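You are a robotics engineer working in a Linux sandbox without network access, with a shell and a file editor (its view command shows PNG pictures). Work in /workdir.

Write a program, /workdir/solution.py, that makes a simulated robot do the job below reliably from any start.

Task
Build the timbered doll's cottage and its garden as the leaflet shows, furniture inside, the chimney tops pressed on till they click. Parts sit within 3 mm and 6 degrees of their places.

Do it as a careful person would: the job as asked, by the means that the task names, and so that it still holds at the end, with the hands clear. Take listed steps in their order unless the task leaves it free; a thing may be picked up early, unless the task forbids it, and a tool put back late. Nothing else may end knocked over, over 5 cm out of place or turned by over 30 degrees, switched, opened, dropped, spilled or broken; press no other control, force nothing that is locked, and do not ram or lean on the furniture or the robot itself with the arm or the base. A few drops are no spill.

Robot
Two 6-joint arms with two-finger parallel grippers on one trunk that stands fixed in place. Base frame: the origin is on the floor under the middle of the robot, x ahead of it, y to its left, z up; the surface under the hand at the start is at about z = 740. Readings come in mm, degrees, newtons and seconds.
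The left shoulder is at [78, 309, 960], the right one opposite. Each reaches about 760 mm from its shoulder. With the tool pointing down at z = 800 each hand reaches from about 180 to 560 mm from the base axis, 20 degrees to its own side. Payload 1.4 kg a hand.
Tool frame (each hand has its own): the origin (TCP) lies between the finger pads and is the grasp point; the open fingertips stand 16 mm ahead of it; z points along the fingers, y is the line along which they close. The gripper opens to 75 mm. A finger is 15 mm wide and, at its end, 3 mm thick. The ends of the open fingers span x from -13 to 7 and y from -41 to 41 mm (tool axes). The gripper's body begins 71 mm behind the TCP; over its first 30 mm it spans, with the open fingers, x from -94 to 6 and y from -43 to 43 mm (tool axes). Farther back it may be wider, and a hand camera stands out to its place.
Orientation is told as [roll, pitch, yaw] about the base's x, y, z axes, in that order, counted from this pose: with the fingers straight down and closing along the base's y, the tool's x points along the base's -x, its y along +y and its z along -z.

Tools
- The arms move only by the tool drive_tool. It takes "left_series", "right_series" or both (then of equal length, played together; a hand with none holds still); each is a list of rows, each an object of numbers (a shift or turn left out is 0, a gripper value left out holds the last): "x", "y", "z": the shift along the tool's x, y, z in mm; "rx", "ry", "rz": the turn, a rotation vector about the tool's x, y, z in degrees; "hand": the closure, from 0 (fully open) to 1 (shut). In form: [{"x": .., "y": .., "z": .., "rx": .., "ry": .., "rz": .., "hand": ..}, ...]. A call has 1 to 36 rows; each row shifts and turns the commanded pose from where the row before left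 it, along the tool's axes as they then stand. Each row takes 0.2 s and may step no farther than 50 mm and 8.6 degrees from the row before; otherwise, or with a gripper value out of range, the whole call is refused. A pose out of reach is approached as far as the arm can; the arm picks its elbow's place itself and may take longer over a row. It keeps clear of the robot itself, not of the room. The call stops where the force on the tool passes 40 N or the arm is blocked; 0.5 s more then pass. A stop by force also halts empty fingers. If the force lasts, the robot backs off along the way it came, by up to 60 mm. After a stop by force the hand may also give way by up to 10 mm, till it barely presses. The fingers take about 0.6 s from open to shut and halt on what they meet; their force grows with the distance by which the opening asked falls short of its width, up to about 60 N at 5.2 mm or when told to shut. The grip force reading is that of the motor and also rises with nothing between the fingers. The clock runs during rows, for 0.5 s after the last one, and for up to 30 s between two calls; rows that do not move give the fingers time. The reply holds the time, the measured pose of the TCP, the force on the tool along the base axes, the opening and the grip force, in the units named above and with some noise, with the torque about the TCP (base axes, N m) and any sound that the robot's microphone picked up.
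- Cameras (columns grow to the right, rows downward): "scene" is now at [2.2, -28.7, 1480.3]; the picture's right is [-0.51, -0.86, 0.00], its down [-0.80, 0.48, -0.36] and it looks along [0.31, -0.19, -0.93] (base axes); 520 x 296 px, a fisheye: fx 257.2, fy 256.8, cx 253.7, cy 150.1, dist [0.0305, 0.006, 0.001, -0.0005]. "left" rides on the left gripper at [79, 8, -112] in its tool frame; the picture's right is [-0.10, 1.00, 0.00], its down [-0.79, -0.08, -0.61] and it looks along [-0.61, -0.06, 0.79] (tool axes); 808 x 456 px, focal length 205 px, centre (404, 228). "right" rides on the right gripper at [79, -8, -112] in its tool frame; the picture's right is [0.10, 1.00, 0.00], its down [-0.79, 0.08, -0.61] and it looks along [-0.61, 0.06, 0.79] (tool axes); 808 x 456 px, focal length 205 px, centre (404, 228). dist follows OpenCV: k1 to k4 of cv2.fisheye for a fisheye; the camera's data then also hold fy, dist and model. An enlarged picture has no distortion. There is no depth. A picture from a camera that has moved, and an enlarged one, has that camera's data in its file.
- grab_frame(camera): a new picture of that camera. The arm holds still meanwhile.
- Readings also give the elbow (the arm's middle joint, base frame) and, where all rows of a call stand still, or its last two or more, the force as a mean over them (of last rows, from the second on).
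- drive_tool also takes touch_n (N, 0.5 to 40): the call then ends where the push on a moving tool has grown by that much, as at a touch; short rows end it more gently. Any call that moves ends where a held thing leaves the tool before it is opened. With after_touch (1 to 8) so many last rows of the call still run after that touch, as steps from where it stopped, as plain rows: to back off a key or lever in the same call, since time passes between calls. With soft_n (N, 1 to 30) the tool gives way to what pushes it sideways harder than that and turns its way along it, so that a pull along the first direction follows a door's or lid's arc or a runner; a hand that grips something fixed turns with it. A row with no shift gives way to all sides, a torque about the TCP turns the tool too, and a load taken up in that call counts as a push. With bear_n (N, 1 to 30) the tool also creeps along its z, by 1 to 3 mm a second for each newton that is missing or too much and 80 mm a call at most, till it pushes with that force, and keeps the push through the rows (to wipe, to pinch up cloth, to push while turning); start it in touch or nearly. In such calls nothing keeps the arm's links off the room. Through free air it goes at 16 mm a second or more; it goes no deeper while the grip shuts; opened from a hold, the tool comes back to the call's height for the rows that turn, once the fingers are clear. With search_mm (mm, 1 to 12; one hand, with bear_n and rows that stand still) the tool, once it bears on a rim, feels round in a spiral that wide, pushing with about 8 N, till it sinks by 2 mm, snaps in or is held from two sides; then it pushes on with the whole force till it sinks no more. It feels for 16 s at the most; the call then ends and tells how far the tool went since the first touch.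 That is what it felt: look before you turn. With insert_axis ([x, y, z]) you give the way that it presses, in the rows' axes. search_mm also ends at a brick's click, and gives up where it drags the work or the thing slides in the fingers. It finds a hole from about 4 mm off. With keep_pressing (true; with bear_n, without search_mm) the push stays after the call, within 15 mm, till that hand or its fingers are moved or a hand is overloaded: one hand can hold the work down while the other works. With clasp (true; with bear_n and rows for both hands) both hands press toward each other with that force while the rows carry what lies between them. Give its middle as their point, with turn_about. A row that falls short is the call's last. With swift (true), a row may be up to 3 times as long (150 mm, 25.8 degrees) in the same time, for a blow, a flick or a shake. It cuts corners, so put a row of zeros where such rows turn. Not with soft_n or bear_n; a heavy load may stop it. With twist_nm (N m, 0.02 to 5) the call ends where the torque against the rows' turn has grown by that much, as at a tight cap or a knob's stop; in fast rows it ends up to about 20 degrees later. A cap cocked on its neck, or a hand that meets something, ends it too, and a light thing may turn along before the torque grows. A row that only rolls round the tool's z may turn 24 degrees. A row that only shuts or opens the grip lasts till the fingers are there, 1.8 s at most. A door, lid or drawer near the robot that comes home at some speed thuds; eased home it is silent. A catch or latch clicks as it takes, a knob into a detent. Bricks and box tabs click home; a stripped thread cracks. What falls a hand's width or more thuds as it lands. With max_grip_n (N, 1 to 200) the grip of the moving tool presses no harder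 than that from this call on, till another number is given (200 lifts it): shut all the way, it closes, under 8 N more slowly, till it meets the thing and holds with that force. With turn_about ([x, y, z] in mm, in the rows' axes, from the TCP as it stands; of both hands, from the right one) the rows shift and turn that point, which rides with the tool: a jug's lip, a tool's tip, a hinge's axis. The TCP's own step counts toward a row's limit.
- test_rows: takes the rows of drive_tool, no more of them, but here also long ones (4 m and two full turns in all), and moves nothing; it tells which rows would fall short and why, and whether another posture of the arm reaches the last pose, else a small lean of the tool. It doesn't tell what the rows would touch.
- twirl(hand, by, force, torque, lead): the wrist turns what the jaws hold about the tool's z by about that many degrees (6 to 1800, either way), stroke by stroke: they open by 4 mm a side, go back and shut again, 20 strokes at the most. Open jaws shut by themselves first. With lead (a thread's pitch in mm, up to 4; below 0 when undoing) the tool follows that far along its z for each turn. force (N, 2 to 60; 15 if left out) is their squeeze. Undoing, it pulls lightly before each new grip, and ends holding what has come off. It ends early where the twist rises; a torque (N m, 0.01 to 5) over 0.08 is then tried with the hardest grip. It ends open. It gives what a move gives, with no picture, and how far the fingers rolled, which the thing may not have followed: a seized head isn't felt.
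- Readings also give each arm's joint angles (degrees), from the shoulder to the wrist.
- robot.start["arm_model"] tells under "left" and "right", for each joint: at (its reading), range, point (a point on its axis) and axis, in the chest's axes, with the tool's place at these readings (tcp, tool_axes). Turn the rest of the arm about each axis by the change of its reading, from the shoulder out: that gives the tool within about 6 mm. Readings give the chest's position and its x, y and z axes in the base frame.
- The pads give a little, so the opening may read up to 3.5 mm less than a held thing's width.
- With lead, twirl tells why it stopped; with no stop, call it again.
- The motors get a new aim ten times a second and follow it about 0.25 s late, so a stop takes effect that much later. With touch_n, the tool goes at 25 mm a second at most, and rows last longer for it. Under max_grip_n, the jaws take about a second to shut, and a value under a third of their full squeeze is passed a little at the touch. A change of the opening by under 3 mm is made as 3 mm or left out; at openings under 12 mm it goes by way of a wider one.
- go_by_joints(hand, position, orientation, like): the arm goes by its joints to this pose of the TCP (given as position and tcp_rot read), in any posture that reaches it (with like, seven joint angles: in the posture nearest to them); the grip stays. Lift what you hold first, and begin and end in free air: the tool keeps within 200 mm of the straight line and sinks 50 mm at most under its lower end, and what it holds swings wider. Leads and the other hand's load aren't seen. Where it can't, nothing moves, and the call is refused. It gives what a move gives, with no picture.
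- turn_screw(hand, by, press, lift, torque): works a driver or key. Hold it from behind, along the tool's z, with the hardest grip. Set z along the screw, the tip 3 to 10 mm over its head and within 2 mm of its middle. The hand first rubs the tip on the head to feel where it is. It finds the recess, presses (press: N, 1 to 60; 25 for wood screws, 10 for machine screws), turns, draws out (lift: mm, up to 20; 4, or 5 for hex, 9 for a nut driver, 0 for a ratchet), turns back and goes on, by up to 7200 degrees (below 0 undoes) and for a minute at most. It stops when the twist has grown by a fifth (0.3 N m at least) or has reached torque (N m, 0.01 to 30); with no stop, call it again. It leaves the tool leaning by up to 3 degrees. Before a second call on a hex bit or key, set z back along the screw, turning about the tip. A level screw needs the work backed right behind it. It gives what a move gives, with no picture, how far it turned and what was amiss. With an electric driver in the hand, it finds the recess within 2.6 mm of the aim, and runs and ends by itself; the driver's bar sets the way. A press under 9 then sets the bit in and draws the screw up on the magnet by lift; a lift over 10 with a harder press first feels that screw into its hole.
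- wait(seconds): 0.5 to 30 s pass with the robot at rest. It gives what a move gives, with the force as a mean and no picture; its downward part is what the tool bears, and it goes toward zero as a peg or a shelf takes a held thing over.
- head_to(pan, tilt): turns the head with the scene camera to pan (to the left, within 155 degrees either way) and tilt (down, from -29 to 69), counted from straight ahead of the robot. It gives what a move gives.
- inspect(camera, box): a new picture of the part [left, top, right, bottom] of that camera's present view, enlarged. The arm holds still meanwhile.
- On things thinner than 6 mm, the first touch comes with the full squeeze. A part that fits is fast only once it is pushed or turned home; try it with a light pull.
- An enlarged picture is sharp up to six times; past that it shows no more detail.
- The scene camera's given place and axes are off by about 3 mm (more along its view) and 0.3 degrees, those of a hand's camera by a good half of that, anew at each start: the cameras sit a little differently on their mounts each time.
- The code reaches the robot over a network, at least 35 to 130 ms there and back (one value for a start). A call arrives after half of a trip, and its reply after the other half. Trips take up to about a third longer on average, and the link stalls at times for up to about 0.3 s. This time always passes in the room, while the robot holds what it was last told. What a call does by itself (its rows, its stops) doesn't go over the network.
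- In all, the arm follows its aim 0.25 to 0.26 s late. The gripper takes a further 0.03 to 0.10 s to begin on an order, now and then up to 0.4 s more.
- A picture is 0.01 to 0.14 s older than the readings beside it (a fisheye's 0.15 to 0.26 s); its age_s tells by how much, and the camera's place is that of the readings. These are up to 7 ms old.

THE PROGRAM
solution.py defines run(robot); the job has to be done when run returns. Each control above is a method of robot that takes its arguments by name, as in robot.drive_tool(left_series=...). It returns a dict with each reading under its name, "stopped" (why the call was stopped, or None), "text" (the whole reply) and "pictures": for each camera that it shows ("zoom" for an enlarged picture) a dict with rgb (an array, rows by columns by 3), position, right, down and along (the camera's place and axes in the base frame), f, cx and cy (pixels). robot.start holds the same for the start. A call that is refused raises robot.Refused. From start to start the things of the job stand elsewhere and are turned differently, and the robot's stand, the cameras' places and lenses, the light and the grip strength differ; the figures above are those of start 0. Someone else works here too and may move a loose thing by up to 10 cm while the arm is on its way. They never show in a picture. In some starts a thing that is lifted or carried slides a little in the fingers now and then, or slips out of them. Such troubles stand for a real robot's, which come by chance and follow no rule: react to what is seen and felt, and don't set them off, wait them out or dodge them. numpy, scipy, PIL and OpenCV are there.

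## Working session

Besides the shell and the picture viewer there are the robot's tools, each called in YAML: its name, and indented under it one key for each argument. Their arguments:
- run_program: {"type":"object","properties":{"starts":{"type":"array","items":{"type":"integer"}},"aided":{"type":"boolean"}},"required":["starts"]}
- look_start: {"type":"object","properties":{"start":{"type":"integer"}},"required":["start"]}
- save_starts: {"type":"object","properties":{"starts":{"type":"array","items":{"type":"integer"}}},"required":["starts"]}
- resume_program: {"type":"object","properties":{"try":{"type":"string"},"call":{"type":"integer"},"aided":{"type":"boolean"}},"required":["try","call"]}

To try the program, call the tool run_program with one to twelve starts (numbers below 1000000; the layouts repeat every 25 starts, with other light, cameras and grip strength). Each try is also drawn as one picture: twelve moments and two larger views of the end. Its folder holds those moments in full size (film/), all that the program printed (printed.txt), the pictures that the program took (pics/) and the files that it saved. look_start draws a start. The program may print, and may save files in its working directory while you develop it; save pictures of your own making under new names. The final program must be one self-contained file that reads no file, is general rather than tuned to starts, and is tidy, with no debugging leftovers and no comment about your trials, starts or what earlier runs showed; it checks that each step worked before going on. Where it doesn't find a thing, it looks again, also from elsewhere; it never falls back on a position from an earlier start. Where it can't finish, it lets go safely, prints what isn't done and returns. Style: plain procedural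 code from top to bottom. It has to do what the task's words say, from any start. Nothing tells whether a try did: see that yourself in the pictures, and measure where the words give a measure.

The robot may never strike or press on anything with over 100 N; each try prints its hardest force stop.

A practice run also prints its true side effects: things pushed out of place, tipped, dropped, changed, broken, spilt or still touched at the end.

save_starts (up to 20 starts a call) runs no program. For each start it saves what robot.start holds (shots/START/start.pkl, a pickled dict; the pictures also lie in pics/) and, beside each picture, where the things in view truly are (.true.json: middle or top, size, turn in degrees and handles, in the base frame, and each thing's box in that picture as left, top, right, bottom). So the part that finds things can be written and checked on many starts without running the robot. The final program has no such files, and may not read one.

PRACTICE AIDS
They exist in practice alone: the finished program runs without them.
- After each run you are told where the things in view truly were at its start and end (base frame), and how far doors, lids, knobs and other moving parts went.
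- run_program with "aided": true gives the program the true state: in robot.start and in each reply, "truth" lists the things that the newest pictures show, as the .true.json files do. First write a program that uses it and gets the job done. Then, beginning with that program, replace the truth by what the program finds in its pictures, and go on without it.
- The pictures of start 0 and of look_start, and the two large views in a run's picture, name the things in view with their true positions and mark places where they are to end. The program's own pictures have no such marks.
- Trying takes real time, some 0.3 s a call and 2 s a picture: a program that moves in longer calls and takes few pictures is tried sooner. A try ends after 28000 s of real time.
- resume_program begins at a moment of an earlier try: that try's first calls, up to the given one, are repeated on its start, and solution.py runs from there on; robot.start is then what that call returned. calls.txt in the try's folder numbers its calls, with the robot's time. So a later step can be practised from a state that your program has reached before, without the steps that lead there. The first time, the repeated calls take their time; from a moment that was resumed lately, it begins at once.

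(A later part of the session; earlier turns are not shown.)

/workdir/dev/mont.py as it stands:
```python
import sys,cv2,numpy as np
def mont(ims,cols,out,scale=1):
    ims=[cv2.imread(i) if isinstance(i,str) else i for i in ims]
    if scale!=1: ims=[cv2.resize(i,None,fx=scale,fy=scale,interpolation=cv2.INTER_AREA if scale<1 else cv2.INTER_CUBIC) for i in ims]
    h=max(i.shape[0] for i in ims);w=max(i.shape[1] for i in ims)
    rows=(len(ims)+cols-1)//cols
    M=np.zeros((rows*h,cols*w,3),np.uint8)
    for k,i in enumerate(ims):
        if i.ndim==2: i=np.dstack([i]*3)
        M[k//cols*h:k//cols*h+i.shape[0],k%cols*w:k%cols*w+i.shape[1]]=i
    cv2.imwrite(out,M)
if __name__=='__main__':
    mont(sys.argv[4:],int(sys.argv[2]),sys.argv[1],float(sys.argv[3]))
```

```bash
cd /workdir; cat dev/case.py; cat src/c_see.py; ls runs/038_start1/dbg | tail -60 | head -40
```

```text
from lib import *
# case.py RUN pats [size cols margin_mm full]  -> v/a.png, crops around the part
a=sys.argv+[None]*6;run=a[1].replace('runs/','');size=int(a[3] or 300);cols=int(a[4] or 4);margin=float(a[5] or 14)
fs=sorted(f for pat in a[2].split(',') for f in glob.glob('/workdir/runs/%s/dbg/*%s*.pkl'%(run,pat)));ims=[]
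for f in fs:
    c=load_case(f);B=c['bodies']+[(KINDS[c['kind']]['shape'],c['T'])]
    for v in c['views']:
        p=project(v,corners_of(KINDS[c['kind']],c['T'],margin))[0].clip(0,v['size']);r=max(np.ptp(p,axis=0).max()/2,20);m=(p.min(0)+p.max(0))/2;s=size/2/r
        im=overlay(v,B,None if a[6] else [len(B)-1],scale=s);im=cv2.getRectSubPix(cv2.copyMakeBorder(im,size,size,size,size,0),(size,size),tuple(float(u) for u in m*s+size))
        cv2.putText(im,os.path.basename(f)[:-4],(3,14),0,.45,(0,0,255),1);ims.append(im)
mont(ims,min(cols,len(ims)),'/workdir/v/a.png',1)
# ---------------------------------------------------------------------------
# Pictures: projecting shapes into them and fitting poses to their edges
# ---------------------------------------------------------------------------

BLOOM = 0.22  # pixels by which a bright face seems to spread into a black one


def camera_pose(picture):
    R = np.column_stack([picture["right"], picture["down"], picture["along"]])
    u, _, vt = np.linalg.svd(R)
    return pose(picture["position"], u @ vt)


def make_view(picture, T):
    """A picture without distortion, with the pose of its camera."""
    image = np.asarray(picture["rgb"], np.float32)
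    return {"image": cv2.GaussianBlur(image, (0, 0), 0.7), "T": T, "f": float(picture["f"]),
            "centre": np.array([picture["cx"], picture["cy"]], float) - 0.5,
            "size": np.array(image.shape[1::-1]), "gain": np.ones(3)}


def project(view, points):
    """Pixels and depths of points."""
    local = apply(inverse(view["T"]), points)
    depth = np.maximum(local[..., 2], 1e-3)
    return view["centre"] + view["f"] * local[..., :2] / depth[..., None], local[..., 2]


def rays(view, pixels):
    """Directions through pixels, scaled to unit depth."""
    local = np.c_[(pixels - view["centre"]) / view["f"], np.ones(len(pixels))]
    return local @ view["T"][:3, :3].T


def sample(view, pixels):
    flat = pixels.reshape(-1, 2).astype(np.float32)
    rows = -(-len(flat) // 1000)
    grid = np.resize(flat, (rows, 1000, 2))
    got = cv2.remap(view["image"], grid, None, cv2.INTER_LINEAR, borderMode=cv2.BORDER_REPLICATE)
    return got.reshape(-1, 3)[:len(flat)].reshape(pixels.shape[:-1] + (3,))


def lit(colour, up):
    """How a colour looks on a face whose normal points so far up: sides are dim and warm, highlights subdued."""
    colour = colour * (1 - np.float32([0.45, 0.48, 0.52]) * (1 - np.clip(up, -0.5, 1)))
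    return np.minimum(colour, 0.35 * colour + 128)


def cast(bodies, origin, directions):
    """What rays meet first: its depth, its colour and its normal."""
    n = len(directions)
    depth, facing = np.full(n, np.inf), np.tile(Z, (n, 1))
    colour = np.tile(np.array(TABLE, float), (n, 1))
    for form, T in bodies:
        o = apply(inverse(T), origin)
        d = directions @ T[:3, :3]
        per = (1 / np.where(np.abs(d) < 1e-9, 1e-9, d)).astype(np.float32)
        a, b = (form["low"].min(0) - o) * per, (form["high"].max(0) - o) * per
        near = np.flatnonzero(np.maximum(np.minimum(a, b).max(1), 0) <= np.maximum(a, b).min(1))
        enter, leave = 0.0, np.inf
        for k in range(3):
            a = (form["low"][:, k] - o[k]).astype(np.float32) * per[near, k, None]
            b = (form["high"][:, k] - o[k]).astype(np.float32) * per[near, k, None]
            enter, leave = np.maximum(enter, np.minimum(a, b)), np.minimum(leave, np.maximum(a, b))
        ray, part = np.nonzero(enter <= leave)
        if not len(ray):
            continue
        ray = near[ray]
        normals = form["planes"][part, :, :3]
        rate = np.einsum("ijk,ik->ij", normals, d[ray])
        rate[np.abs(rate) < 1e-9] = 1e-9
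        t = -(form["planes"][..., :3] @ o + form["planes"][..., 3])[part] / rate
        entering = np.where(rate < 0, t, -np.inf)
        face, first = entering.argmax(1), entering.max(1)
        hit = np.flatnonzero((first <= np.where(rate > 0, t, np.inf).min(1)) & (first > 0) & (first < depth[ray]))
        hit = hit[np.argsort(-first[hit])]
        depth[ray[hit]], colour[ray[hit]] = first[hit], form["colours"][part[hit]]
        facing[ray[hit]] = normals[hit, face[hit]] @ T[:3, :3].T
    return depth, colour, facing


def visible_edges(view, bodies, wanted, pitch=5.0, most=900):
    """Points on the edges of the wanted bodies that should show, with the colours on both sides."""
    origin = view["T"][:3, 3]
    found = []
    for index in wanted:
        form, T = bodies[index]
        facing = np.einsum("ijk,ik->ij", form["sides"], apply(inverse(T), origin) - form["at"]) > 0
        pixel, depth = project(view, apply(T, form["at"]))
        keep = np.where(form["smooth"], facing[:, 0] != facing[:, 1], facing.any(1))
        keep &= (depth > 20) & (pixel > 4).all(1) & (pixel < view["size"] - 5).all(1)
        keep = np.flatnonzero(keep)
        run = project(view, apply(T, form["at"][keep] + 0.1 * form["along"][keep]))[0] - pixel[keep]
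        share = np.linalg.norm(run, axis=1) * 10 * form["length"][keep] / pitch
        share *= min(1, 2 * most / (np.minimum(share, 1).sum() + 1))
        chosen = form["lot"][keep] < share
        keep, run = keep[chosen], unit(run[chosen])
        found.append((np.full(len(keep), index), keep, form["at"][keep], pixel[keep], depth[keep],
                      np.c_[-run[:, 1], run[:, 0]]))
    body, number, at, pixel, depth, normal = (np.concatenate(column) for column in zip(*found))
    n = len(body)
    met, colour, facing = cast(bodies, origin, rays(view, np.r_[pixel, pixel - normal, pixel + normal]))
    _, before, after = lit(colour, facing[:, 2:]).reshape(3, n, 3)
    masked = (before[:, 0] < 0) | (after[:, 0] < 0)
    keep = (met[:n] > depth - 0.15) & (np.linalg.norm(after - before, axis=1) > 14) & ~masked
    return {"body": body[keep], "number": number[keep], "at": at[keep], "normal": normal[keep],
            "before": before[keep], "after": after[keep]}


def edge_points(edges, bodies):
    points = np.zeros_like(edges["at"])
    for index in np.unique(edges["body"]):
        mine = edges["body"] == index
        points[mine] = apply(bodies[index][1], edges["at"][mine])
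    return points


def edge_response(view, edges, pixel, reach):
    """How steep the picture is at whole pixels along each edge's normal, and how much it looks like that edge."""
    steps = np.arange(-reach - 2, reach + 3)
    profile = sample(view, pixel[:, None] + steps[None, :, None] * edges["normal"][:, None]) / view["gain"]
    slope = np.linalg.norm(profile[:, 3:-1] - profile[:, 1:-3], axis=2)
    logs = np.log(profile + 20)
    before, after = logs[:, :-4] - np.log(edges["before"] + 20)[:, None], logs[:, 4:] - np.log(edges["after"] + 20)[:, None]
    miss = colour_miss(before, 0.6, 0.25) + colour_miss(after, 0.6, 0.25) + colour_miss(after - before, 0.45, 0.18)
    strength = (slope / (0.15 * np.linalg.norm(edges["after"] - edges["before"], axis=1)[:, None] + 6)) ** 2
    return slope, strength / (1 + strength) * 1.6 / (1 + miss)


def colour_miss(ratio, shade_scale, hue_scale):
    """The squared size of a logarithmic colour ratio, with shade forgiven more than hue."""
    shade = ratio.mean(-1, keepdims=True)
    return (shade[..., 0] / shade_scale) ** 2 + ((ratio - shade) ** 2).sum(-1) / hue_scale ** 2


def edge_matches(view, edges, pixel, reach):
    """For each edge point the three best places along its normal, and their quality."""
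    slope, quality = edge_response(view, edges, pixel, reach + 1)
    left, middle, right = slope[:, :-2], slope[:, 1:-1], slope[:, 2:]
    quality = np.where((middle >= left) & (middle > right), quality[:, 1:-1], 0)
    offset = np.arange(-reach, reach + 1) + 0.5 * (left - right) / np.minimum(left - 2 * middle + right, -1e-6)
    light = edges["after"].sum(1), edges["before"].sum(1)
    offset += BLOOM * ((light[0] - light[1]) / (light[0] + light[1]))[:, None]
    best = np.argsort(-quality, axis=1)[:, :3]
    return np.take_along_axis(offset, best, 1), np.take_along_axis(quality, best, 1)


def edge_gradient(view, points, normal):
    """How far an edge point moves along its normal in the picture, per millimetre in space."""
    local = apply(inverse(view["T"]), points)
    g = np.c_[normal, -(normal * local[:, :2]).sum(1) / local[:, 2]] * (view["f"] / local[:, 2:])
    return g @ view["T"][:3, :3].T


def pick_matches(offset, quality, moved, sigma):
    """The residual and weight of the match that best suits the present fit."""
    residual = offset - moved[:, None]
    weight = np.where(quality > 0.12, quality, 0) / (1 + (residual / sigma) ** 2) ** 2
    best = weight.argmax(1)[:, None]
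    return np.take_along_axis(residual, best, 1)[:, 0], np.take_along_axis(weight, best, 1)[:, 0]


def spread(mm, degrees):
    """The covariance of a pose from its standard deviations."""
    return np.diag(np.r_[np.broadcast_to(mm, 3), np.radians(np.broadcast_to(degrees, 3))] ** 2.0)


def best_shift(view, edges, pixel, reach):
    """The shift of all edge points in the picture that most of them agree with."""
    quality = edge_response(view, edges, pixel, reach)[1]
    grid = np.mgrid[-reach:reach + 1, -reach:reach + 1].reshape(2, -1).T
    grid = grid[np.linalg.norm(grid, axis=1) <= reach]
    heading = np.round(np.arctan2(edges["normal"][:, 1], edges["normal"][:, 0]) * 12 / np.pi).astype(int) % 24
    votes = np.zeros(len(grid))
    for h in np.unique(heading):
        mine = heading == h
        at = grid @ unit(edges["normal"][mine].mean(0))
        votes += np.interp(at, np.arange(-reach, reach + 1), quality[mine].sum(0)) / mine.sum() ** 0.25
    return grid[votes.argmax()]


def view_slack(view, point):
    """How far what one view tells of a pose may be off, however sharp it is: most of all along its line of sight."""
    sight = point - view["T"][:3, 3]
    slack = spread(0.15, 0.2)
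    slack[:3, :3] += np.outer(sight, sight) * 0.005 ** 2
    return slack


def fit(views, bodies, wanted, T, cov, camera=False, reaches=(5, 3, 2), search=0, most=900):
    """Refines the pose T, of the wanted bodies or of the camera, so that their edges meet those seen.

    Returns the pose, its covariance and the share of the edges that were found.
    """
    prior, information = T, np.linalg.inv(cov)
    bodies, views = list(bodies), list(views)
    for stage, reach in enumerate(([search] if search else []) + list(reaches)):
        if camera:
            views = [dict(view, T=T) for view in views]
        else:
            for index in wanted:
                bodies[index] = (bodies[index][0], T)
        groups = []
        for view in views:
            edges = visible_edges(view, bodies, wanted, 3.0, most)
            if len(edges["at"]) < 6:
                continue
            points = edge_points(edges, bodies)
            pixel = project(view, points)[0]
            g = edge_gradient(view, points, edges["normal"])
            J = np.c_[g, np.cross(points - T[:3, 3], g)] * (-1 if camera else 1)
            slack = view_slack(view, T[:3, 3]) * (len(views) > 1)
            if search and stage == 0:
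                offset = edges["normal"] @ best_shift(view, edges, pixel, reach)
                groups.append((J, np.tile(offset[:, None], 3), np.full((len(J), 3), 0.2), slack))
            else:
                groups.append((J, *edge_matches(view, edges, pixel, reach), slack))
        if not groups:
            return prior, cov, 0.0
        away, twists = twist_between(prior, T), np.zeros((len(groups), 6))
        for sigma in np.geomspace(reach * 0.9, max(0.7, reach * 0.3), 6):
            told, met = [], []
            for (J, offset, quality, slack), own in zip(groups, twists):
                residual, weight = pick_matches(offset, quality, J @ own, sigma)
                weighted = J.T * weight / (1.5 * max(1.0, sigma)) ** 2
                damping = np.linalg.inv(np.eye(6) + weighted @ J @ slack)
                told.append((damping @ weighted @ J, damping @ weighted @ (residual + J @ own), slack))
                met.append((weight > 0.08) & (np.abs(residual) < 1.2))
            normal_matrix = information + sum(A for A, _, _ in told)
            twist = np.linalg.solve(normal_matrix, sum(b for _, b, _ in told) - information @ away)
            twists = [twist + slack @ (b - A @ twist) for A, b, slack in told]
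        T = nudged(T, twist)
    return T, np.linalg.inv(normal_matrix), float(np.concatenate(met).mean())
0995_chimney_held.pkl
1000_chimney_held.pkl
1003_chimney_held.pkl
1009_chimney_placed.pkl
1016_pot_take.pkl
1024_pot_take.pkl
1035_pot_found.pkl
1040_pot_take.pkl
1049_pot_held.pkl
1060_pot_take.pkl
1075_pot_held.pkl
1081_pot_held.pkl
1086_pot_held.pkl
1092_pot_placed.pkl
1115_pot_placed.pkl
1120_pot_take.pkl
1136_pot_held.pkl
1144_pot_held.pkl
1153_pot_held.pkl
1162_pot_held.pkl
1170_pot_held.pkl
1178_pot_held.pkl
1186_pot_held.pkl
1193_pot_held.pkl
1201_pot_held.pkl
1210_pot_held.pkl
1217_pot_held.pkl
1226_pot_held.pkl
1234_pot_held.pkl
1242_pot_held.pkl
1248_pot_held.pkl
1253_pot_held.pkl
1258_pot_held.pkl
1263_pot_held.pkl
1269_pot_found.pkl
1274_pot_take.pkl
1289_pot_held.pkl
1295_pot_held.pkl
1301_pot_held.pkl
1307_pot_held.pkl
```

```bash
cd /workdir; python3 dev/case.py 038_start1 1049,1075,1081,1086,1092,1115,1136 300 5 14; cp v/a.png v/b.png; python3 dev/case.py 038_start14 0858,0869,0897,0903 300 4 14
```

```text
(no output)
```

View /workdir/v/b.png

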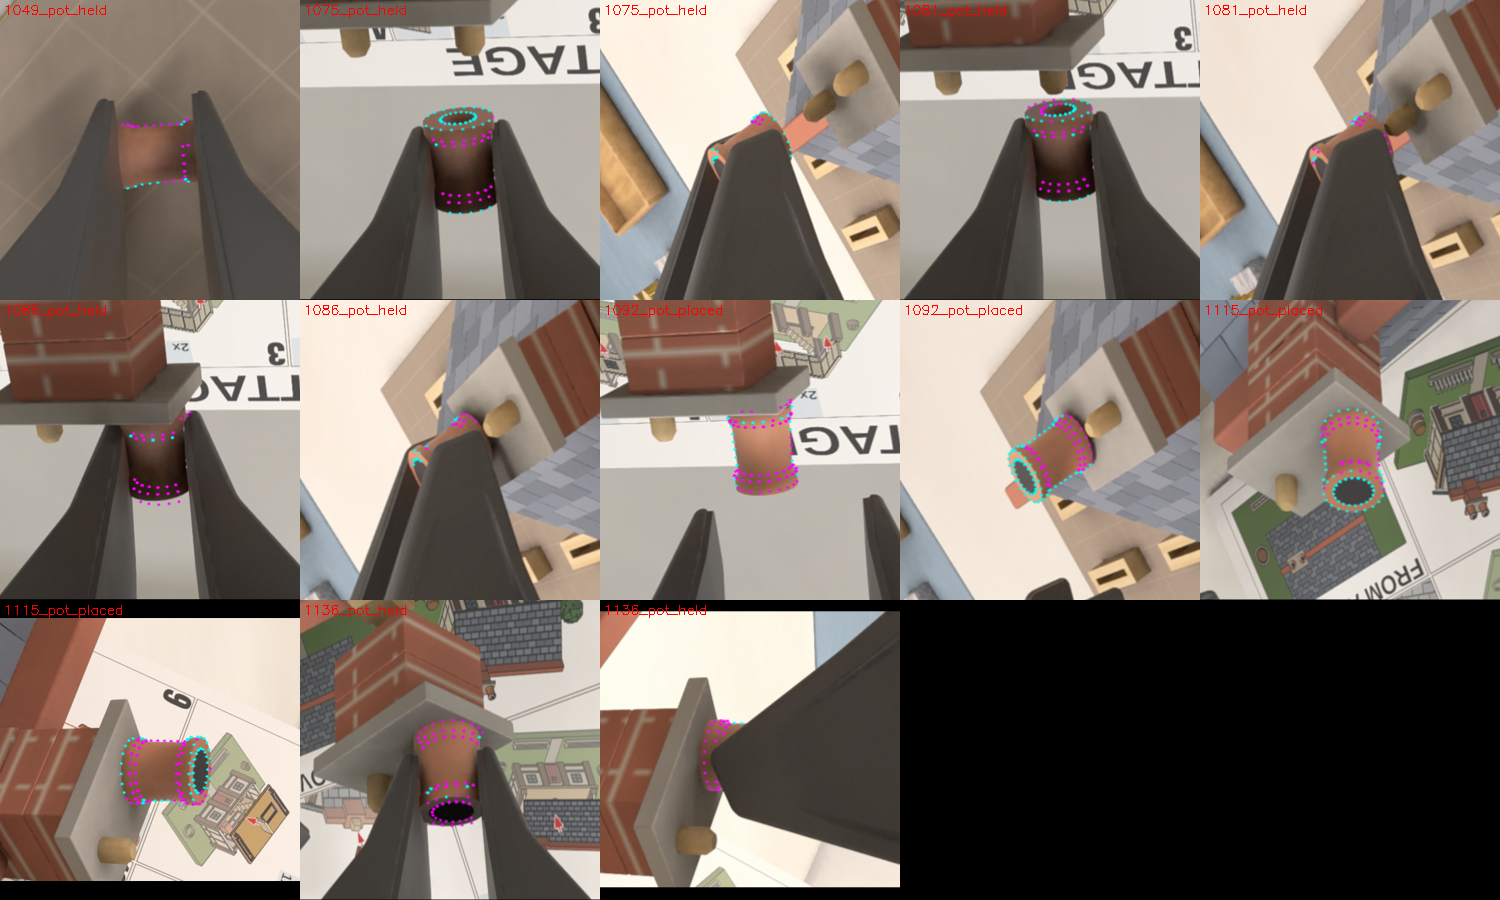

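View /workdir/v/a.png

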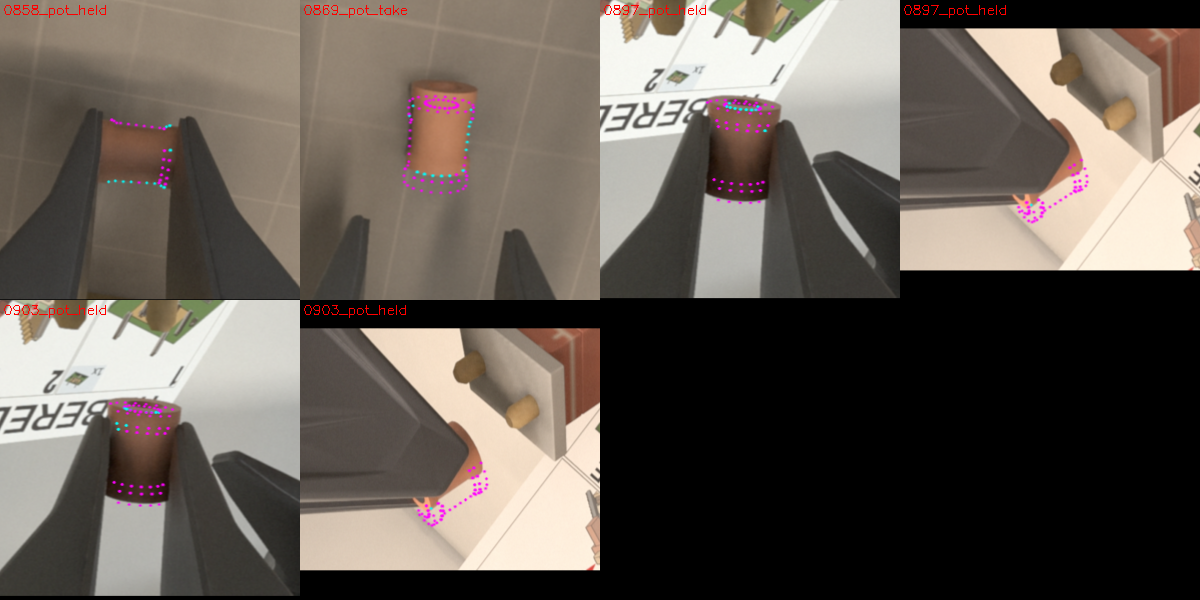

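```bash
cd /workdir; cat src/g_look.py; sed -n '/^def solid/,/^def skin/p' src/a_geom.py; grep -n "^def \|^[A-Z]" src/h_find.py
```

```text
# ---------------------------------------------------------------------------
# Looking
# ---------------------------------------------------------------------------

UNSEEN = [(shape([block(TABLE_FRONT, 80, -500, 500, 0, 85, MASK)], 999), np.eye(4))]  # where parts not yet found may be


def scenery(job, without=()):
    """All that is known to be there; the fixed bodies come first."""
    return FIXED + part_bodies(job, without) + [body for arm in job["arms"].values() for body in arm_bodies(arm)]


def set_gain(view, bodies):
    """Estimates the picture's brightness and colour cast from the known bodies in it."""
    pixels = np.mgrid[5:view["size"][0]:18, 5:view["size"][1]:18].reshape(2, -1).T.astype(float)
    depth, colour, normal = cast(bodies, view["T"][:3, 3], rays(view, pixels))
    known = np.isfinite(depth) & (colour[:, 0] > 0)
    if known.sum() > 20:
        view["gain"] = np.median(sample(view, pixels[known]) / lit(colour, normal[:, 2:])[known], axis=0).clip(0.15, 4)


def zoom_box(pixels, size, least):
    """A box of the picture around pixels, shaped like least and no smaller."""
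    pixels = np.clip(pixels, 0, size)
    half = np.minimum(np.array(least) / 2 * max(1.0, (np.ptp(pixels, axis=0) / least).max()), size / 2)
    middle = np.clip((pixels.min(0) + pixels.max(0)) / 2, half, size - half)
    return [int(v) for v in np.r_[middle - half, middle + half]]


def hand_picture(job, hand, points=None):
    """A view from a hand's camera, enlarged around points if there are any, as the arm's model places it."""
    arm = job["arms"][hand]
    T = camera_model(arm, arm["q"], arm["errors"])[0]
    if points is None:
        return make_view(job["robot"].grab_frame(camera=hand)["pictures"][hand], T)
    wide = dict(arm["lens"], T=T)
    box = zoom_box(project(wide, points)[0], wide["size"], wide["size"] / 6)
    return make_view(job["robot"].inspect(camera=hand, box=box)["pictures"]["zoom"], T)


def look(job, hand, points=None):
    """Takes a view with a hand's camera and places it by the fixed or built-in things in it, which teaches the arm's model.

    From a new place, a whole view goes before an enlarged one.
    """
    arm, whole = job["arms"][hand], points is None
    if whole:
        arm["looked"] = arm["q"]
    elif np.linalg.norm((arm["q"] - arm["looked"]) * LEVERS) > 70:
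        look(job, hand)
    view, bodies = hand_picture(job, hand, points), scenery(job)
    H = camera_model(arm, arm["q"], arm["errors"])[1]
    cov = H @ arm["doubt"] @ H.T + MODEL_NOISE
    set_gain(view, bodies)
    blur = view["f"] * (np.sqrt(np.trace(cov[:3, :3])) / 250 + np.sqrt(np.trace(cov[3:, 3:])))
    fits = []
    for search in (int(min(40, 2 * blur)) if blur > 5 else 0, 30)[:1 + whole]:
        if not fits or fits[0][2] < 0.68:
            fits.append(fit([view], bodies, range(len(FIXED)), view["T"], cov + spread(3, 1), True, (8, 5, 3, 2)[not search:], search))
    T, sure, view["found"] = max(fits, key=lambda result: result[2])
    trusted, built = whole, sum(part["done"] for part in job["parts"])
    if view["found"] <= 0.55 and built and not whole:
        retry = fit([view], bodies, range(len(FIXED) + built), view["T"], cov + spread(2, 0.2), True, (8, 5, 3, 2), 30)
        trusted, (T, sure, view["found"]) = True, max(fits + [retry], key=lambda result: result[2])
    DEBUG_look(hand, view, T, sure)
    if view["found"] > 0.55:
        learn_arm(arm, T, sure + MODEL_NOISE, trusted and view["found"] > 0.68)
        expected = camera_model(arm, arm["q"], arm["errors"])[0]
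        view["T"] = nudged(T, sure @ np.linalg.solve(sure + H @ arm["doubt"] @ H.T + MODEL_NOISE, twist_between(T, expected)))
        set_gain(view, bodies)
    return view


def fisheye_pixels(picture, points):
    local = apply(inverse(camera_pose(picture)), points)
    radius = np.hypot(local[..., 0], local[..., 1]) + 1e-9
    angle = np.arctan2(radius, local[..., 2])
    bent = angle * (1 + sum(k * angle ** (2 * n + 2) for n, k in enumerate(picture["dist"])))
    return [picture["cx"], picture["cy"]] + local[..., :2] * (bent / radius)[..., None] * [picture["f"], picture["fy"]]


def scene_picture(job, points):
    """An enlarged view of points from the head's camera."""
    wide = job["overview"]
    pixels = fisheye_pixels(wide, apply(job["kit"] @ inverse(job["eye"]), points))
    box = zoom_box(pixels, np.array(np.shape(wide["rgb"])[1::-1]), (86, 86))
    picture = job["robot"].inspect(camera="scene", box=box)["pictures"]["zoom"]
    view = make_view(picture, job["eye"] @ inverse(job["kit"]) @ camera_pose(picture))
    set_gain(view, scenery(job))
    return view


def box_corners(low, high):
    return np.array([(x, y, z) for x in (low[0], high[0]) for y in (low[1], high[1]) for z in (low[2], high[2])], float)


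def find_kit(job):
    """Finds the lawn, and by it the kit's frame."""
    robot = job["robot"]
    note_reply(job, robot.head_to(pan=0, tilt=60))
    job["overview"] = wide = robot.grab_frame(camera="scene")["pictures"]["scene"]
    grid = np.stack(np.meshgrid(np.arange(150, 900, 3.0), np.arange(-500, 500, 3.0), [762.0], indexing="ij"), -1)[:, :, 0]
    plan = cv2.remap(np.asarray(wide["rgb"], np.float32), fisheye_pixels(wide, grid).astype(np.float32), None, cv2.INTER_LINEAR)
    green = np.log(plan[..., 1] + 10) - np.log(plan[..., [0, 2]] + 10).mean(-1)
    lawn = (green > np.median(green) + 0.2).astype(np.float32)
    score = 2 * cv2.boxFilter(lawn, -1, (83, 57), normalize=False) - cv2.boxFilter(lawn, -1, (95, 69), normalize=False)
    job["kit"] = pose(grid[np.unravel_index(score.argmax(), score.shape)] + [28, 0, -LAWN_Z])
    view = scene_picture(job, box_corners((-200, -180, 0), (70, 180, 70)))
    T, _, found = fit([view], FIXED, range(len(FIXED)), view["T"], spread(15, 1.5), True, (8, 5, 3, 2), 20)
    job["kit"] = job["kit"] @ view["T"] @ inverse(T)
    for arm in job["arms"].values():
        arm["kit"] = inverse(job["kit"])
    return found > 0.5


def view_candidates(arm, target):
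    """Tool poses from which the hand's camera sees target above its fingers, and the camera's places."""
    azimuth, elevation, distance, roll = (a.ravel() for a in np.meshgrid(
        np.arange(0, 360, 15), (25, 40, 55, 70, 85), (170, 230, 300, 380), np.arange(0, 360, 30)))
    frames = Rotation.from_euler("ZYZ", np.c_[azimuth, 90 + elevation, roll], degrees=True).as_matrix()
    places = target - frames[:, :, 2] * distance[:, None]
    tools = []
    for raised in (-14, -30):
        cameras = np.tile(np.eye(4), (len(frames), 1, 1))
        cameras[:, :3, :3], cameras[:, :3, 3] = frames @ turn(X, raised), places
        tools.append(cameras @ inverse(mount_of(arm)))
    return np.concatenate(tools), np.tile(places, (2, 1))


def go_to_view(job, hand, points, dislike, keep_off=()):
    """Takes a hand to where its camera sees points; dislike rates directions from them. Tells whether it could."""
    arm, target = job["arms"][hand], points.mean(0)
    tools, places = view_candidates(arm, target)
    q, cost = rough_joints(arm, tools)
    away = np.linalg.norm(places - target, axis=1)
    cost = cost + dislike(unit(places - target)) + (away / 300) ** 2 + np.linalg.norm((q - arm["q"]) * LEVERS, axis=1) / 900
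    cost[(tools[:, 2, 3] < 40) | (away < 1.3 * np.ptp(points, axis=0).max())] = np.inf
    around = tuple(np.concatenate(pair) for pair in zip(surroundings(job, hand), obstacles(FIXED[:1] + list(keep_off))))
    others = FIXED + part_bodies(job) + arm_bodies(job["arms"][other_hand(hand)]) + [(TRUNK, arm["kit"])]
    options = []
    for k in np.argsort(cost)[:400]:
        if cost[k] == np.inf or options and cost[k] > min(options)[0] or len(options) > 40:
            break
        if arm_clearance(arm, around, q[k], arm["width"], 30, load_of(arm)) >= 25:
            hidden = (1 - cast(others, places[k], points - places[k])[0]) * away[k] > 3
            options.append((cost[k] + 5 * hidden.mean(), k))
    for _, k in sorted(options)[:3]:
        if plan_path(job, hand, q[k]) is not None:
            travel(job, hand, q[k])
            return True
    return False


def from_direction(direction):
    return lambda directions: 8 * (1 - directions @ unit(direction))


def calibrate_mount(job, hand):
    """Finds how the camera sits on the hand, from the open fingers in its picture."""
    arm = job["arms"][hand]
    fingers = list(zip(FINGER_SHAPES, finger_poses(np.eye(4), arm["width"])))
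    view = hand_picture(job, hand, apply(tool_of(arm), box_corners((-10, -50, -25), (10, 50, 22))))
    view["T"] = arm["mount"]
    T, _, found = fit([view], fingers + [(PALM_MASK, np.eye(4))], (0, 1), arm["mount"], spread(2, 0.02), True, (12, 8, 5, 3), 20)
    if found > 0.4:
        arm["mount"] = T
        arm["doubt"][MOUNT, MOUNT] = spread(0.3, 0.17)


def calibrate_arm(job, hand):
    """Looks at the cottage's base from several sides, till the arm's model foretells what is seen."""
    side = 1 if hand == "left" else -1
    base = box_corners((-110, -125, LAWN_Z), (55, 125, LAWN_Z + 5))
    for direction in ((-0.5, 0.3, 1), (-1, 0.2, 0.8), (-0.3, 1, 0.8), (-0.7, -0.3, 1), (-0.7, 0.7, 0.6), (0, 0.3, 1)):
        if go_to_view(job, hand, base, from_direction(np.multiply(direction, (1, side, 1))), UNSEEN):
            look(job, hand, base)
def solid(points, colour, smooth=False):
    """The convex hull of points, as planes and edges."""
    points = np.asarray(points, float)
    hull = ConvexHull(points)
    planes = []
    for plane in hull.equations:
        if not any(np.abs(plane - known).max() < 1e-4 for known in planes):
            planes.append(plane)
    edges = []
    for i, neighbours in enumerate(hull.neighbors):
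        for j in neighbours[neighbours > i]:
            a, b = hull.equations[i, :3], hull.equations[j, :3]
            if a @ b < 0.9999:
                ends = np.intersect1d(hull.simplices[i], hull.simplices[j])
                edges.append((points[ends[0]], points[ends[1]], a, b, smooth and a @ b > 0.8))
    planes += [planes[0]] * (MAX_PLANES - len(planes))
    return {"points": points[hull.vertices], "planes": np.array(planes), "edges": edges,
            "colour": np.array(colour, float)}


def block(x0, x1, y0, y1, z0, z1, colour):
    return solid([(x, y, z) for x in (x0, x1) for y in (y0, y1) for z in (z0, z1)], colour)


def box(x, y, dx, dy, z0, z1, colour):
    return block(x - dx / 2, x + dx / 2, y - dy / 2, y + dy / 2, z0, z1, colour)


def circle(x, y, z, radius, n=20):
    a = np.arange(n) * 2 * np.pi / n
    return np.c_[x + radius * np.cos(a), y + radius * np.sin(a), np.full(n, z)]


def cone(x, y, r0, r1, z0, z1, colour, n=20):
    return solid(np.r_[circle(x, y, z0, r0, n), circle(x, y, z1, r1, n)], colour, True)


def disc(x, y, radius, z0, z1, colour, n=20):
    return cone(x, y, radius, radius, z0, z1, colour, n)


def ring(x, y, inner, outer, z0, z1, colour, n=16):
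    rims = [circle(x, y, z, r, n) for z in (z0, z1) for r in (inner, outer)]
    return [solid([rim[k] for rim in rims for k in (i - 1, i)], colour, True) for i in range(n)]


def frame(x, y, dx, dy, side, end, z0, z1, colour):
    """Walls at the sides and ends of a pocket of dx by dy."""
    return ([box(x + s * (dx + side) / 2, y, side, dy + 2 * end, z0, z1, colour) for s in (-1, 1)]
            + [box(x, y + s * (dy + end) / 2, dx, end, z0, z1, colour) for s in (-1, 1)])


def skin(solids, spacing):
7:ASPECTS = unit(np.c_[np.cos(2.39996 * np.arange(200)), np.sin(2.39996 * np.arange(200)),
9:TABLE_TOP = shape([block(TABLE_FRONT + 3, 500, -600, 600, -30, TABLE_Z, TABLE)], 999)
10:BACKDROP = shape([block(-3000, 3000, -3000, 3000, -60, -40, MASK), EASEL], 999)
13:def tone(colours):
21:def mismatch(seen, expected):
27:def weigh(view, bodies, scale):
41:def aspects_of(kind):
61:def rests_of(kind, firmness=0.1):
76:def dropped(kind, poses, ground):
83:def support_for(kind, poses, views):
103:def exact_support(kind, T, view):
115:def jostled(kind, poses, twists):
124:def climb(poses, rate, vary):
138:def search_table(kind, view, cells, ground, dice):
167:def oddities(view):
182:def fit_part(kind, views, bodies, T, cov, reaches=(8, 5, 3, 2), search=0):
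186:def fit_lying(kind, views, bodies, T, ground):
202:def look_alikes(kind, T):
209:def identify(job, view, patch, names, bodies, ground):
236:def missing_parts(job):
240:def take_stock(job, hand, region):
285:def within(corners, point):
289:def area_from(kind, T, view):
293:def edges_found(kind, view, bodies, T):
297:def is_there(kind, T, views, bodies, found):
302:def is_gone(job, part, view):
311:def look_at_end(job, part):
322:def nearer_hand(job, y):
326:def survey(job, wanted, near):
```

```bash
cd /workdir; python3 dev/case.py 038_start14 0897,0903 500 4 45 1; cat dev/lib.py | head -70; cat dev/debug.py
```

```text
import glob,pickle,sys,time,os
for _k in('OMP','OPENBLAS','MKL'): os.environ[_k+'_NUM_THREADS']='1'
for _f in sorted(glob.glob('/workdir/src/[a-y]_*.py')): exec(compile(open(_f).read(),_f,'exec'))
cv2.setNumThreads(1);np.set_printoptions(precision=2,suppress=True,linewidth=160)
def render(view,bodies,step=1):
    w,h=view['size'];g=np.mgrid[0:h:step,0:w:step];px=np.c_[g[1].ravel(),g[0].ravel()].astype(float)
    out=np.concatenate([(lambda r:lit(r[1],r[2][:,2:]))(cast(bodies,view['T'][:3,3],rays(view,px[i:i+20000]))) for i in range(0,len(px),20000)])
    return out.reshape(g.shape[1:]+(3,))
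def bgr(im,gamma=1): return np.ascontiguousarray((255*(np.clip(im,0,255)/255.)**gamma).astype(np.uint8)[...,::-1])
def overlay(view,bodies,wanted=None,scale=2,gamma=.75,crop=None):
    im=cv2.resize(bgr(view['image'],gamma),None,fx=scale,fy=scale,interpolation=cv2.INTER_CUBIC)
    e=visible_edges(view,bodies,range(len(bodies)) if wanted is None else wanted,pitch=2,most=4000)
    if len(e['at']):
        px=project(view,edge_points(e,bodies))[0]
        off,q=edge_matches(view,e,px,3);r,w=pick_matches(off,q,np.zeros(len(px)),1.)
        for p,ww in zip(px,w):
            cv2.circle(im,tuple(int(v) for v in ((p+.5)*scale-.5)*16),12,(255,255,0) if ww>.1 else (255,0,255),-1,cv2.LINE_AA,4)
    if crop is not None:
        c=(project(view,np.array(crop[0],float))[0]*scale).astype(int);r=crop[1]
        im=cv2.getRectSubPix(im,(2*r,2*r),(float(c[0]),float(c[1])))
    return im
from mont import mont
def ortho(views,z,x0,x1,y0,y1,s=2.,grid=50):
    xs=np.arange(x1,x0,-1/s);ys=np.arange(y1,y0,-1/s)
    G=np.stack(np.broadcast_arrays(xs[:,None],ys[None,:],z),-1);out=np.zeros(G.shape,np.float32);best=np.zeros(G.shape[:2])
    for v in views:
        px,d=project(v,G);m=np.minimum(px,v['size']-1-px).min(-1);im=cv2.remap(v['image'],px.astype(np.float32),None,cv2.INTER_LINEAR)
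        k=(m>best)&(d>0);out[k]=im[k];best[k]=m[k]
    im=bgr(out,.8)
    if grid:
        for x in range(int(x0//grid+1)*grid,int(x1),grid): cv2.putText(im,str(x),(0,int((x1-x)*s)+4),0,.4,(255,0,0));cv2.line(im,(35,int((x1-x)*s)),(45,int((x1-x)*s)),(255,0,0))
        for y in range(int(y0//grid+1)*grid,int(y1),grid): cv2.putText(im,str(y),(int((y1-y)*s)-10,10),0,.4,(255,0,0));cv2.line(im,(int((y1-y)*s),14),(int((y1-y)*s),24),(255,0,0))
        for x in range(int(x0//grid+1)*grid,int(x1),grid):
            for y in range(int(y0//grid+1)*grid,int(y1),grid): cv2.drawMarker(im,(int((y1-y)*s),int((x1-x)*s)),(255,0,0),0,5)
    return im
def planeview(view,T,a,b,c,val,ra,rb,s=6.,grid=10,gamma=.6):
    """rectify on plane coord c=val of frame T; image right = axis a, image up = axis b"""
    u=np.arange(ra[0],ra[1],1/s);w=np.arange(rb[1],rb[0],-1/s);G=np.zeros((len(w),len(u),3));G[...,a]=u[None];G[...,b]=w[:,None];G[...,c]=val
    px=project(view,apply(T,G))[0];im=bgr(cv2.remap(view['image'],px.astype(np.float32),None,cv2.INTER_CUBIC),gamma)
    for x in range(int(ra[0]//grid+1)*grid,int(ra[1]),grid):
        cv2.putText(im,str(x),(int((x-ra[0])*s)-8,10),0,.35,(255,0,0))
        for y in range(int(rb[0]//grid+1)*grid,int(rb[1]),grid):
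            cv2.drawMarker(im,(int((x-ra[0])*s),int((rb[1]-y)*s)),(0,0,255),0,4);cv2.putText(im,str(y),(0,int((rb[1]-y)*s)+4),0,.35,(255,0,0))
    return im
exec(compile(open('/workdir/dev/debug.py').read(),'/workdir/dev/debug.py','exec'))
# executed inside lib's namespace
STATE={'calls':0,'job':None,'log':None,'t0':time.time(),'pics':True}
class Counting:
    def __init__(s,r): s.r=r;s.start=r.start;s.Refused=r.Refused
    def __getattr__(s,n):
        f=getattr(s.r,n)
        def g(*a,**k):
            STATE['calls']+=1;return f(*a,**k)
        return g
def DEBUG(*a):
    if STATE['log'] is None: print(*a);return
    print('%4d'%STATE['calls'],*a,file=STATE['log'],flush=True)
def DEBUG_call(job,hand,n):
    r=job['reply'];a=job['arms'][hand]
    extra=[l for l in r['text'].split('\n') if not l.startswith(('stops so far','clock','left_','right_','chest','head','left joints','right joints'))]
    if extra or r['stopped']: DEBUG('   REPLY',hand,r['stopped'],extra)
    if STATE['log']: print(STATE['calls'],r['clock'],hand,n,tool_of(a)[:3,3],'q',a['q'],'dq',solve_joints(a,a['aim'])[0]-a['q'],'lag',twist_between(chain(a,a['q'])[0],a['aim'])[:3],'F',a['force'],'w',a['width'],file=STATE['moves'],flush=True)
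def _shapes():
    d={'K'+k:v['shape'] for k,v in KINDS.items()}
    for nm,L in (('F',[f for f,_ in FIXED]),('FM',FINGER_MASKS),('FS',FINGER_SHAPES),('L',LINK_MASKS),('P',[PALM_MASK])):
        d.update({nm+str(i):f for i,f in enumerate(L)})
    return d
_make_view=make_view
def make_view(picture,T): return dict(_make_view(picture,T),call=STATE['calls'])
def DEBUG_view(views,bodies,part,tag):
    if not STATE['pics'] or STATE['log'] is None: return
    views=views if isinstance(views,list) else [views];names={id(f):n for n,f in _shapes().items()}
    os.makedirs('dbg',exist_ok=True)
    pickle.dump({'views':[{k:v for k,v in w.items() if k not in('image','evidence','level')} for w in views],'bodies':[(names[id(f)],T) for f,T in bodies],'kind':part['kind'],'T':part['T'],'tag':tag,'first':STATE.get('first',0)},
       open('dbg/%04d_%s_%s.pkl'%(STATE['calls'],part['kind'].replace(' ',''),tag),'wb'))
def picture_files(run):
    calls=[int(l.split()[0]) for l in open(run+'/calls.txt') if 'inspect' in l or 'grab_frame' in l]
    fs=sorted((f for f in glob.glob(run+'/pics/*.png') if not os.path.basename(f).startswith('000')),key=lambda f:int(os.path.basename(f).split('_')[0]))
    return dict(zip(calls[::-1],fs[::-1]))
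def load_case(path):
    c=pickle.load(open(path,'rb'));S=_shapes();run=os.path.dirname(os.path.dirname(os.path.abspath(path)))
    c['bodies']=[(S[n],T) for n,T in c['bodies']]
    for v in c['views']:
        v['image']=cv2.GaussianBlur(cv2.imread(picture_files(run)[v['call']])[...,::-1].astype(np.float32),(0,0),.7)
    return c
def case_picture(c,T=None,scale=1,full=False):
    B=c['bodies']+[(KINDS[c['kind']]['shape'],c['T'] if T is None else T)]
    return [overlay(v,B,None if full else [len(B)-1],scale=scale) for v in c['views']]
def DEBUG_save(job,tag):
    if STATE['log'] is None: return
    DEBUG('SAVED',tag,'clock %.0f real %.0f cpu %.0f'%(job['reply']['clock'],time.time()-STATE['t0'],time.process_time()))
    pickle.dump({k:v for k,v in job.items() if k not in('robot','ground','overview')},open('job%d.pkl'%STATE['calls'],'wb'))
    if STATE.get('stop')==tag: raise SystemExit
def DEBUG_leg(job,part,L):
    tl=lambda T:np.degrees(np.arccos(-T[2,2]))
    if L is None: DEBUG(part['kind'],'NO LEG');return
    n=L.get('then',L)
    DEBUG(part['kind'],L['to'],('%s w%.1f tilt %.0f lean %.0f total %.1f at %s then %s'%(L['hand'],L['width'],tl(L['tool']),L['lean'],L['total'],part['T'][:3,3].round(),n['to']) if L['to']=='take' else ''),
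      ('tilt %.0f lean %.0f cost %.1f sunk %s'%(tl(n['tool']),n['lean'],n['cost'],n.get('sunk')) if n['to']!='hand' else ''))
    if L['to']!='take': DEBUG_save(job,'held')
def dev_run(robot,resume=None,stop=None,body=None):
    STATE.update(log=open('log.txt','w'),moves=open('moves.txt','w'),stop=stop,t0=time.time());robot=Counting(robot)
    try:
        if resume and robot.start['clock']>1:
            cands=[]
            for run,call in resume:
                f=glob.glob('/workdir/runs/%s*/job%d.pkl'%(run,call))[0];job=pickle.load(open(f,'rb'));cands.append((abs(job['reply']['clock']-robot.start['clock']),f,call,job))
            _,f,call,job=min(cands,key=lambda c:c[0])
            for part in job['parts']: part.setdefault('tried',[])
            STATE['calls']=call;job['robot']=robot;DEBUG('resumed',f)
        else:
            job=new_job(robot);get_bearings(job)
        (body or build)(job)
    except SystemExit: pass
    DEBUG('END cpu %.0f real %.0f'%(time.process_time(),time.time()-STATE['t0']))

def DEBUG_look(hand,view,T,sure):
    d=twist_between(view['T'],T)
    if STATE['log']: print(STATE['calls'],'LOOK',hand,'f %.0f found %.2f'%(view['f'],view['found']),d[:3],np.degrees(d[3:]),'sd',np.sqrt(np.diag(sure))[:3],file=STATE['moves'],flush=True)
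import builtins
def print(*a,**k):
    if STATE['log'] is not None and 'file' not in k: return builtins.print('%4d'%STATE['calls'],'PRINT',*a,file=STATE['log'],flush=True)
    builtins.print(*a,**k)
```

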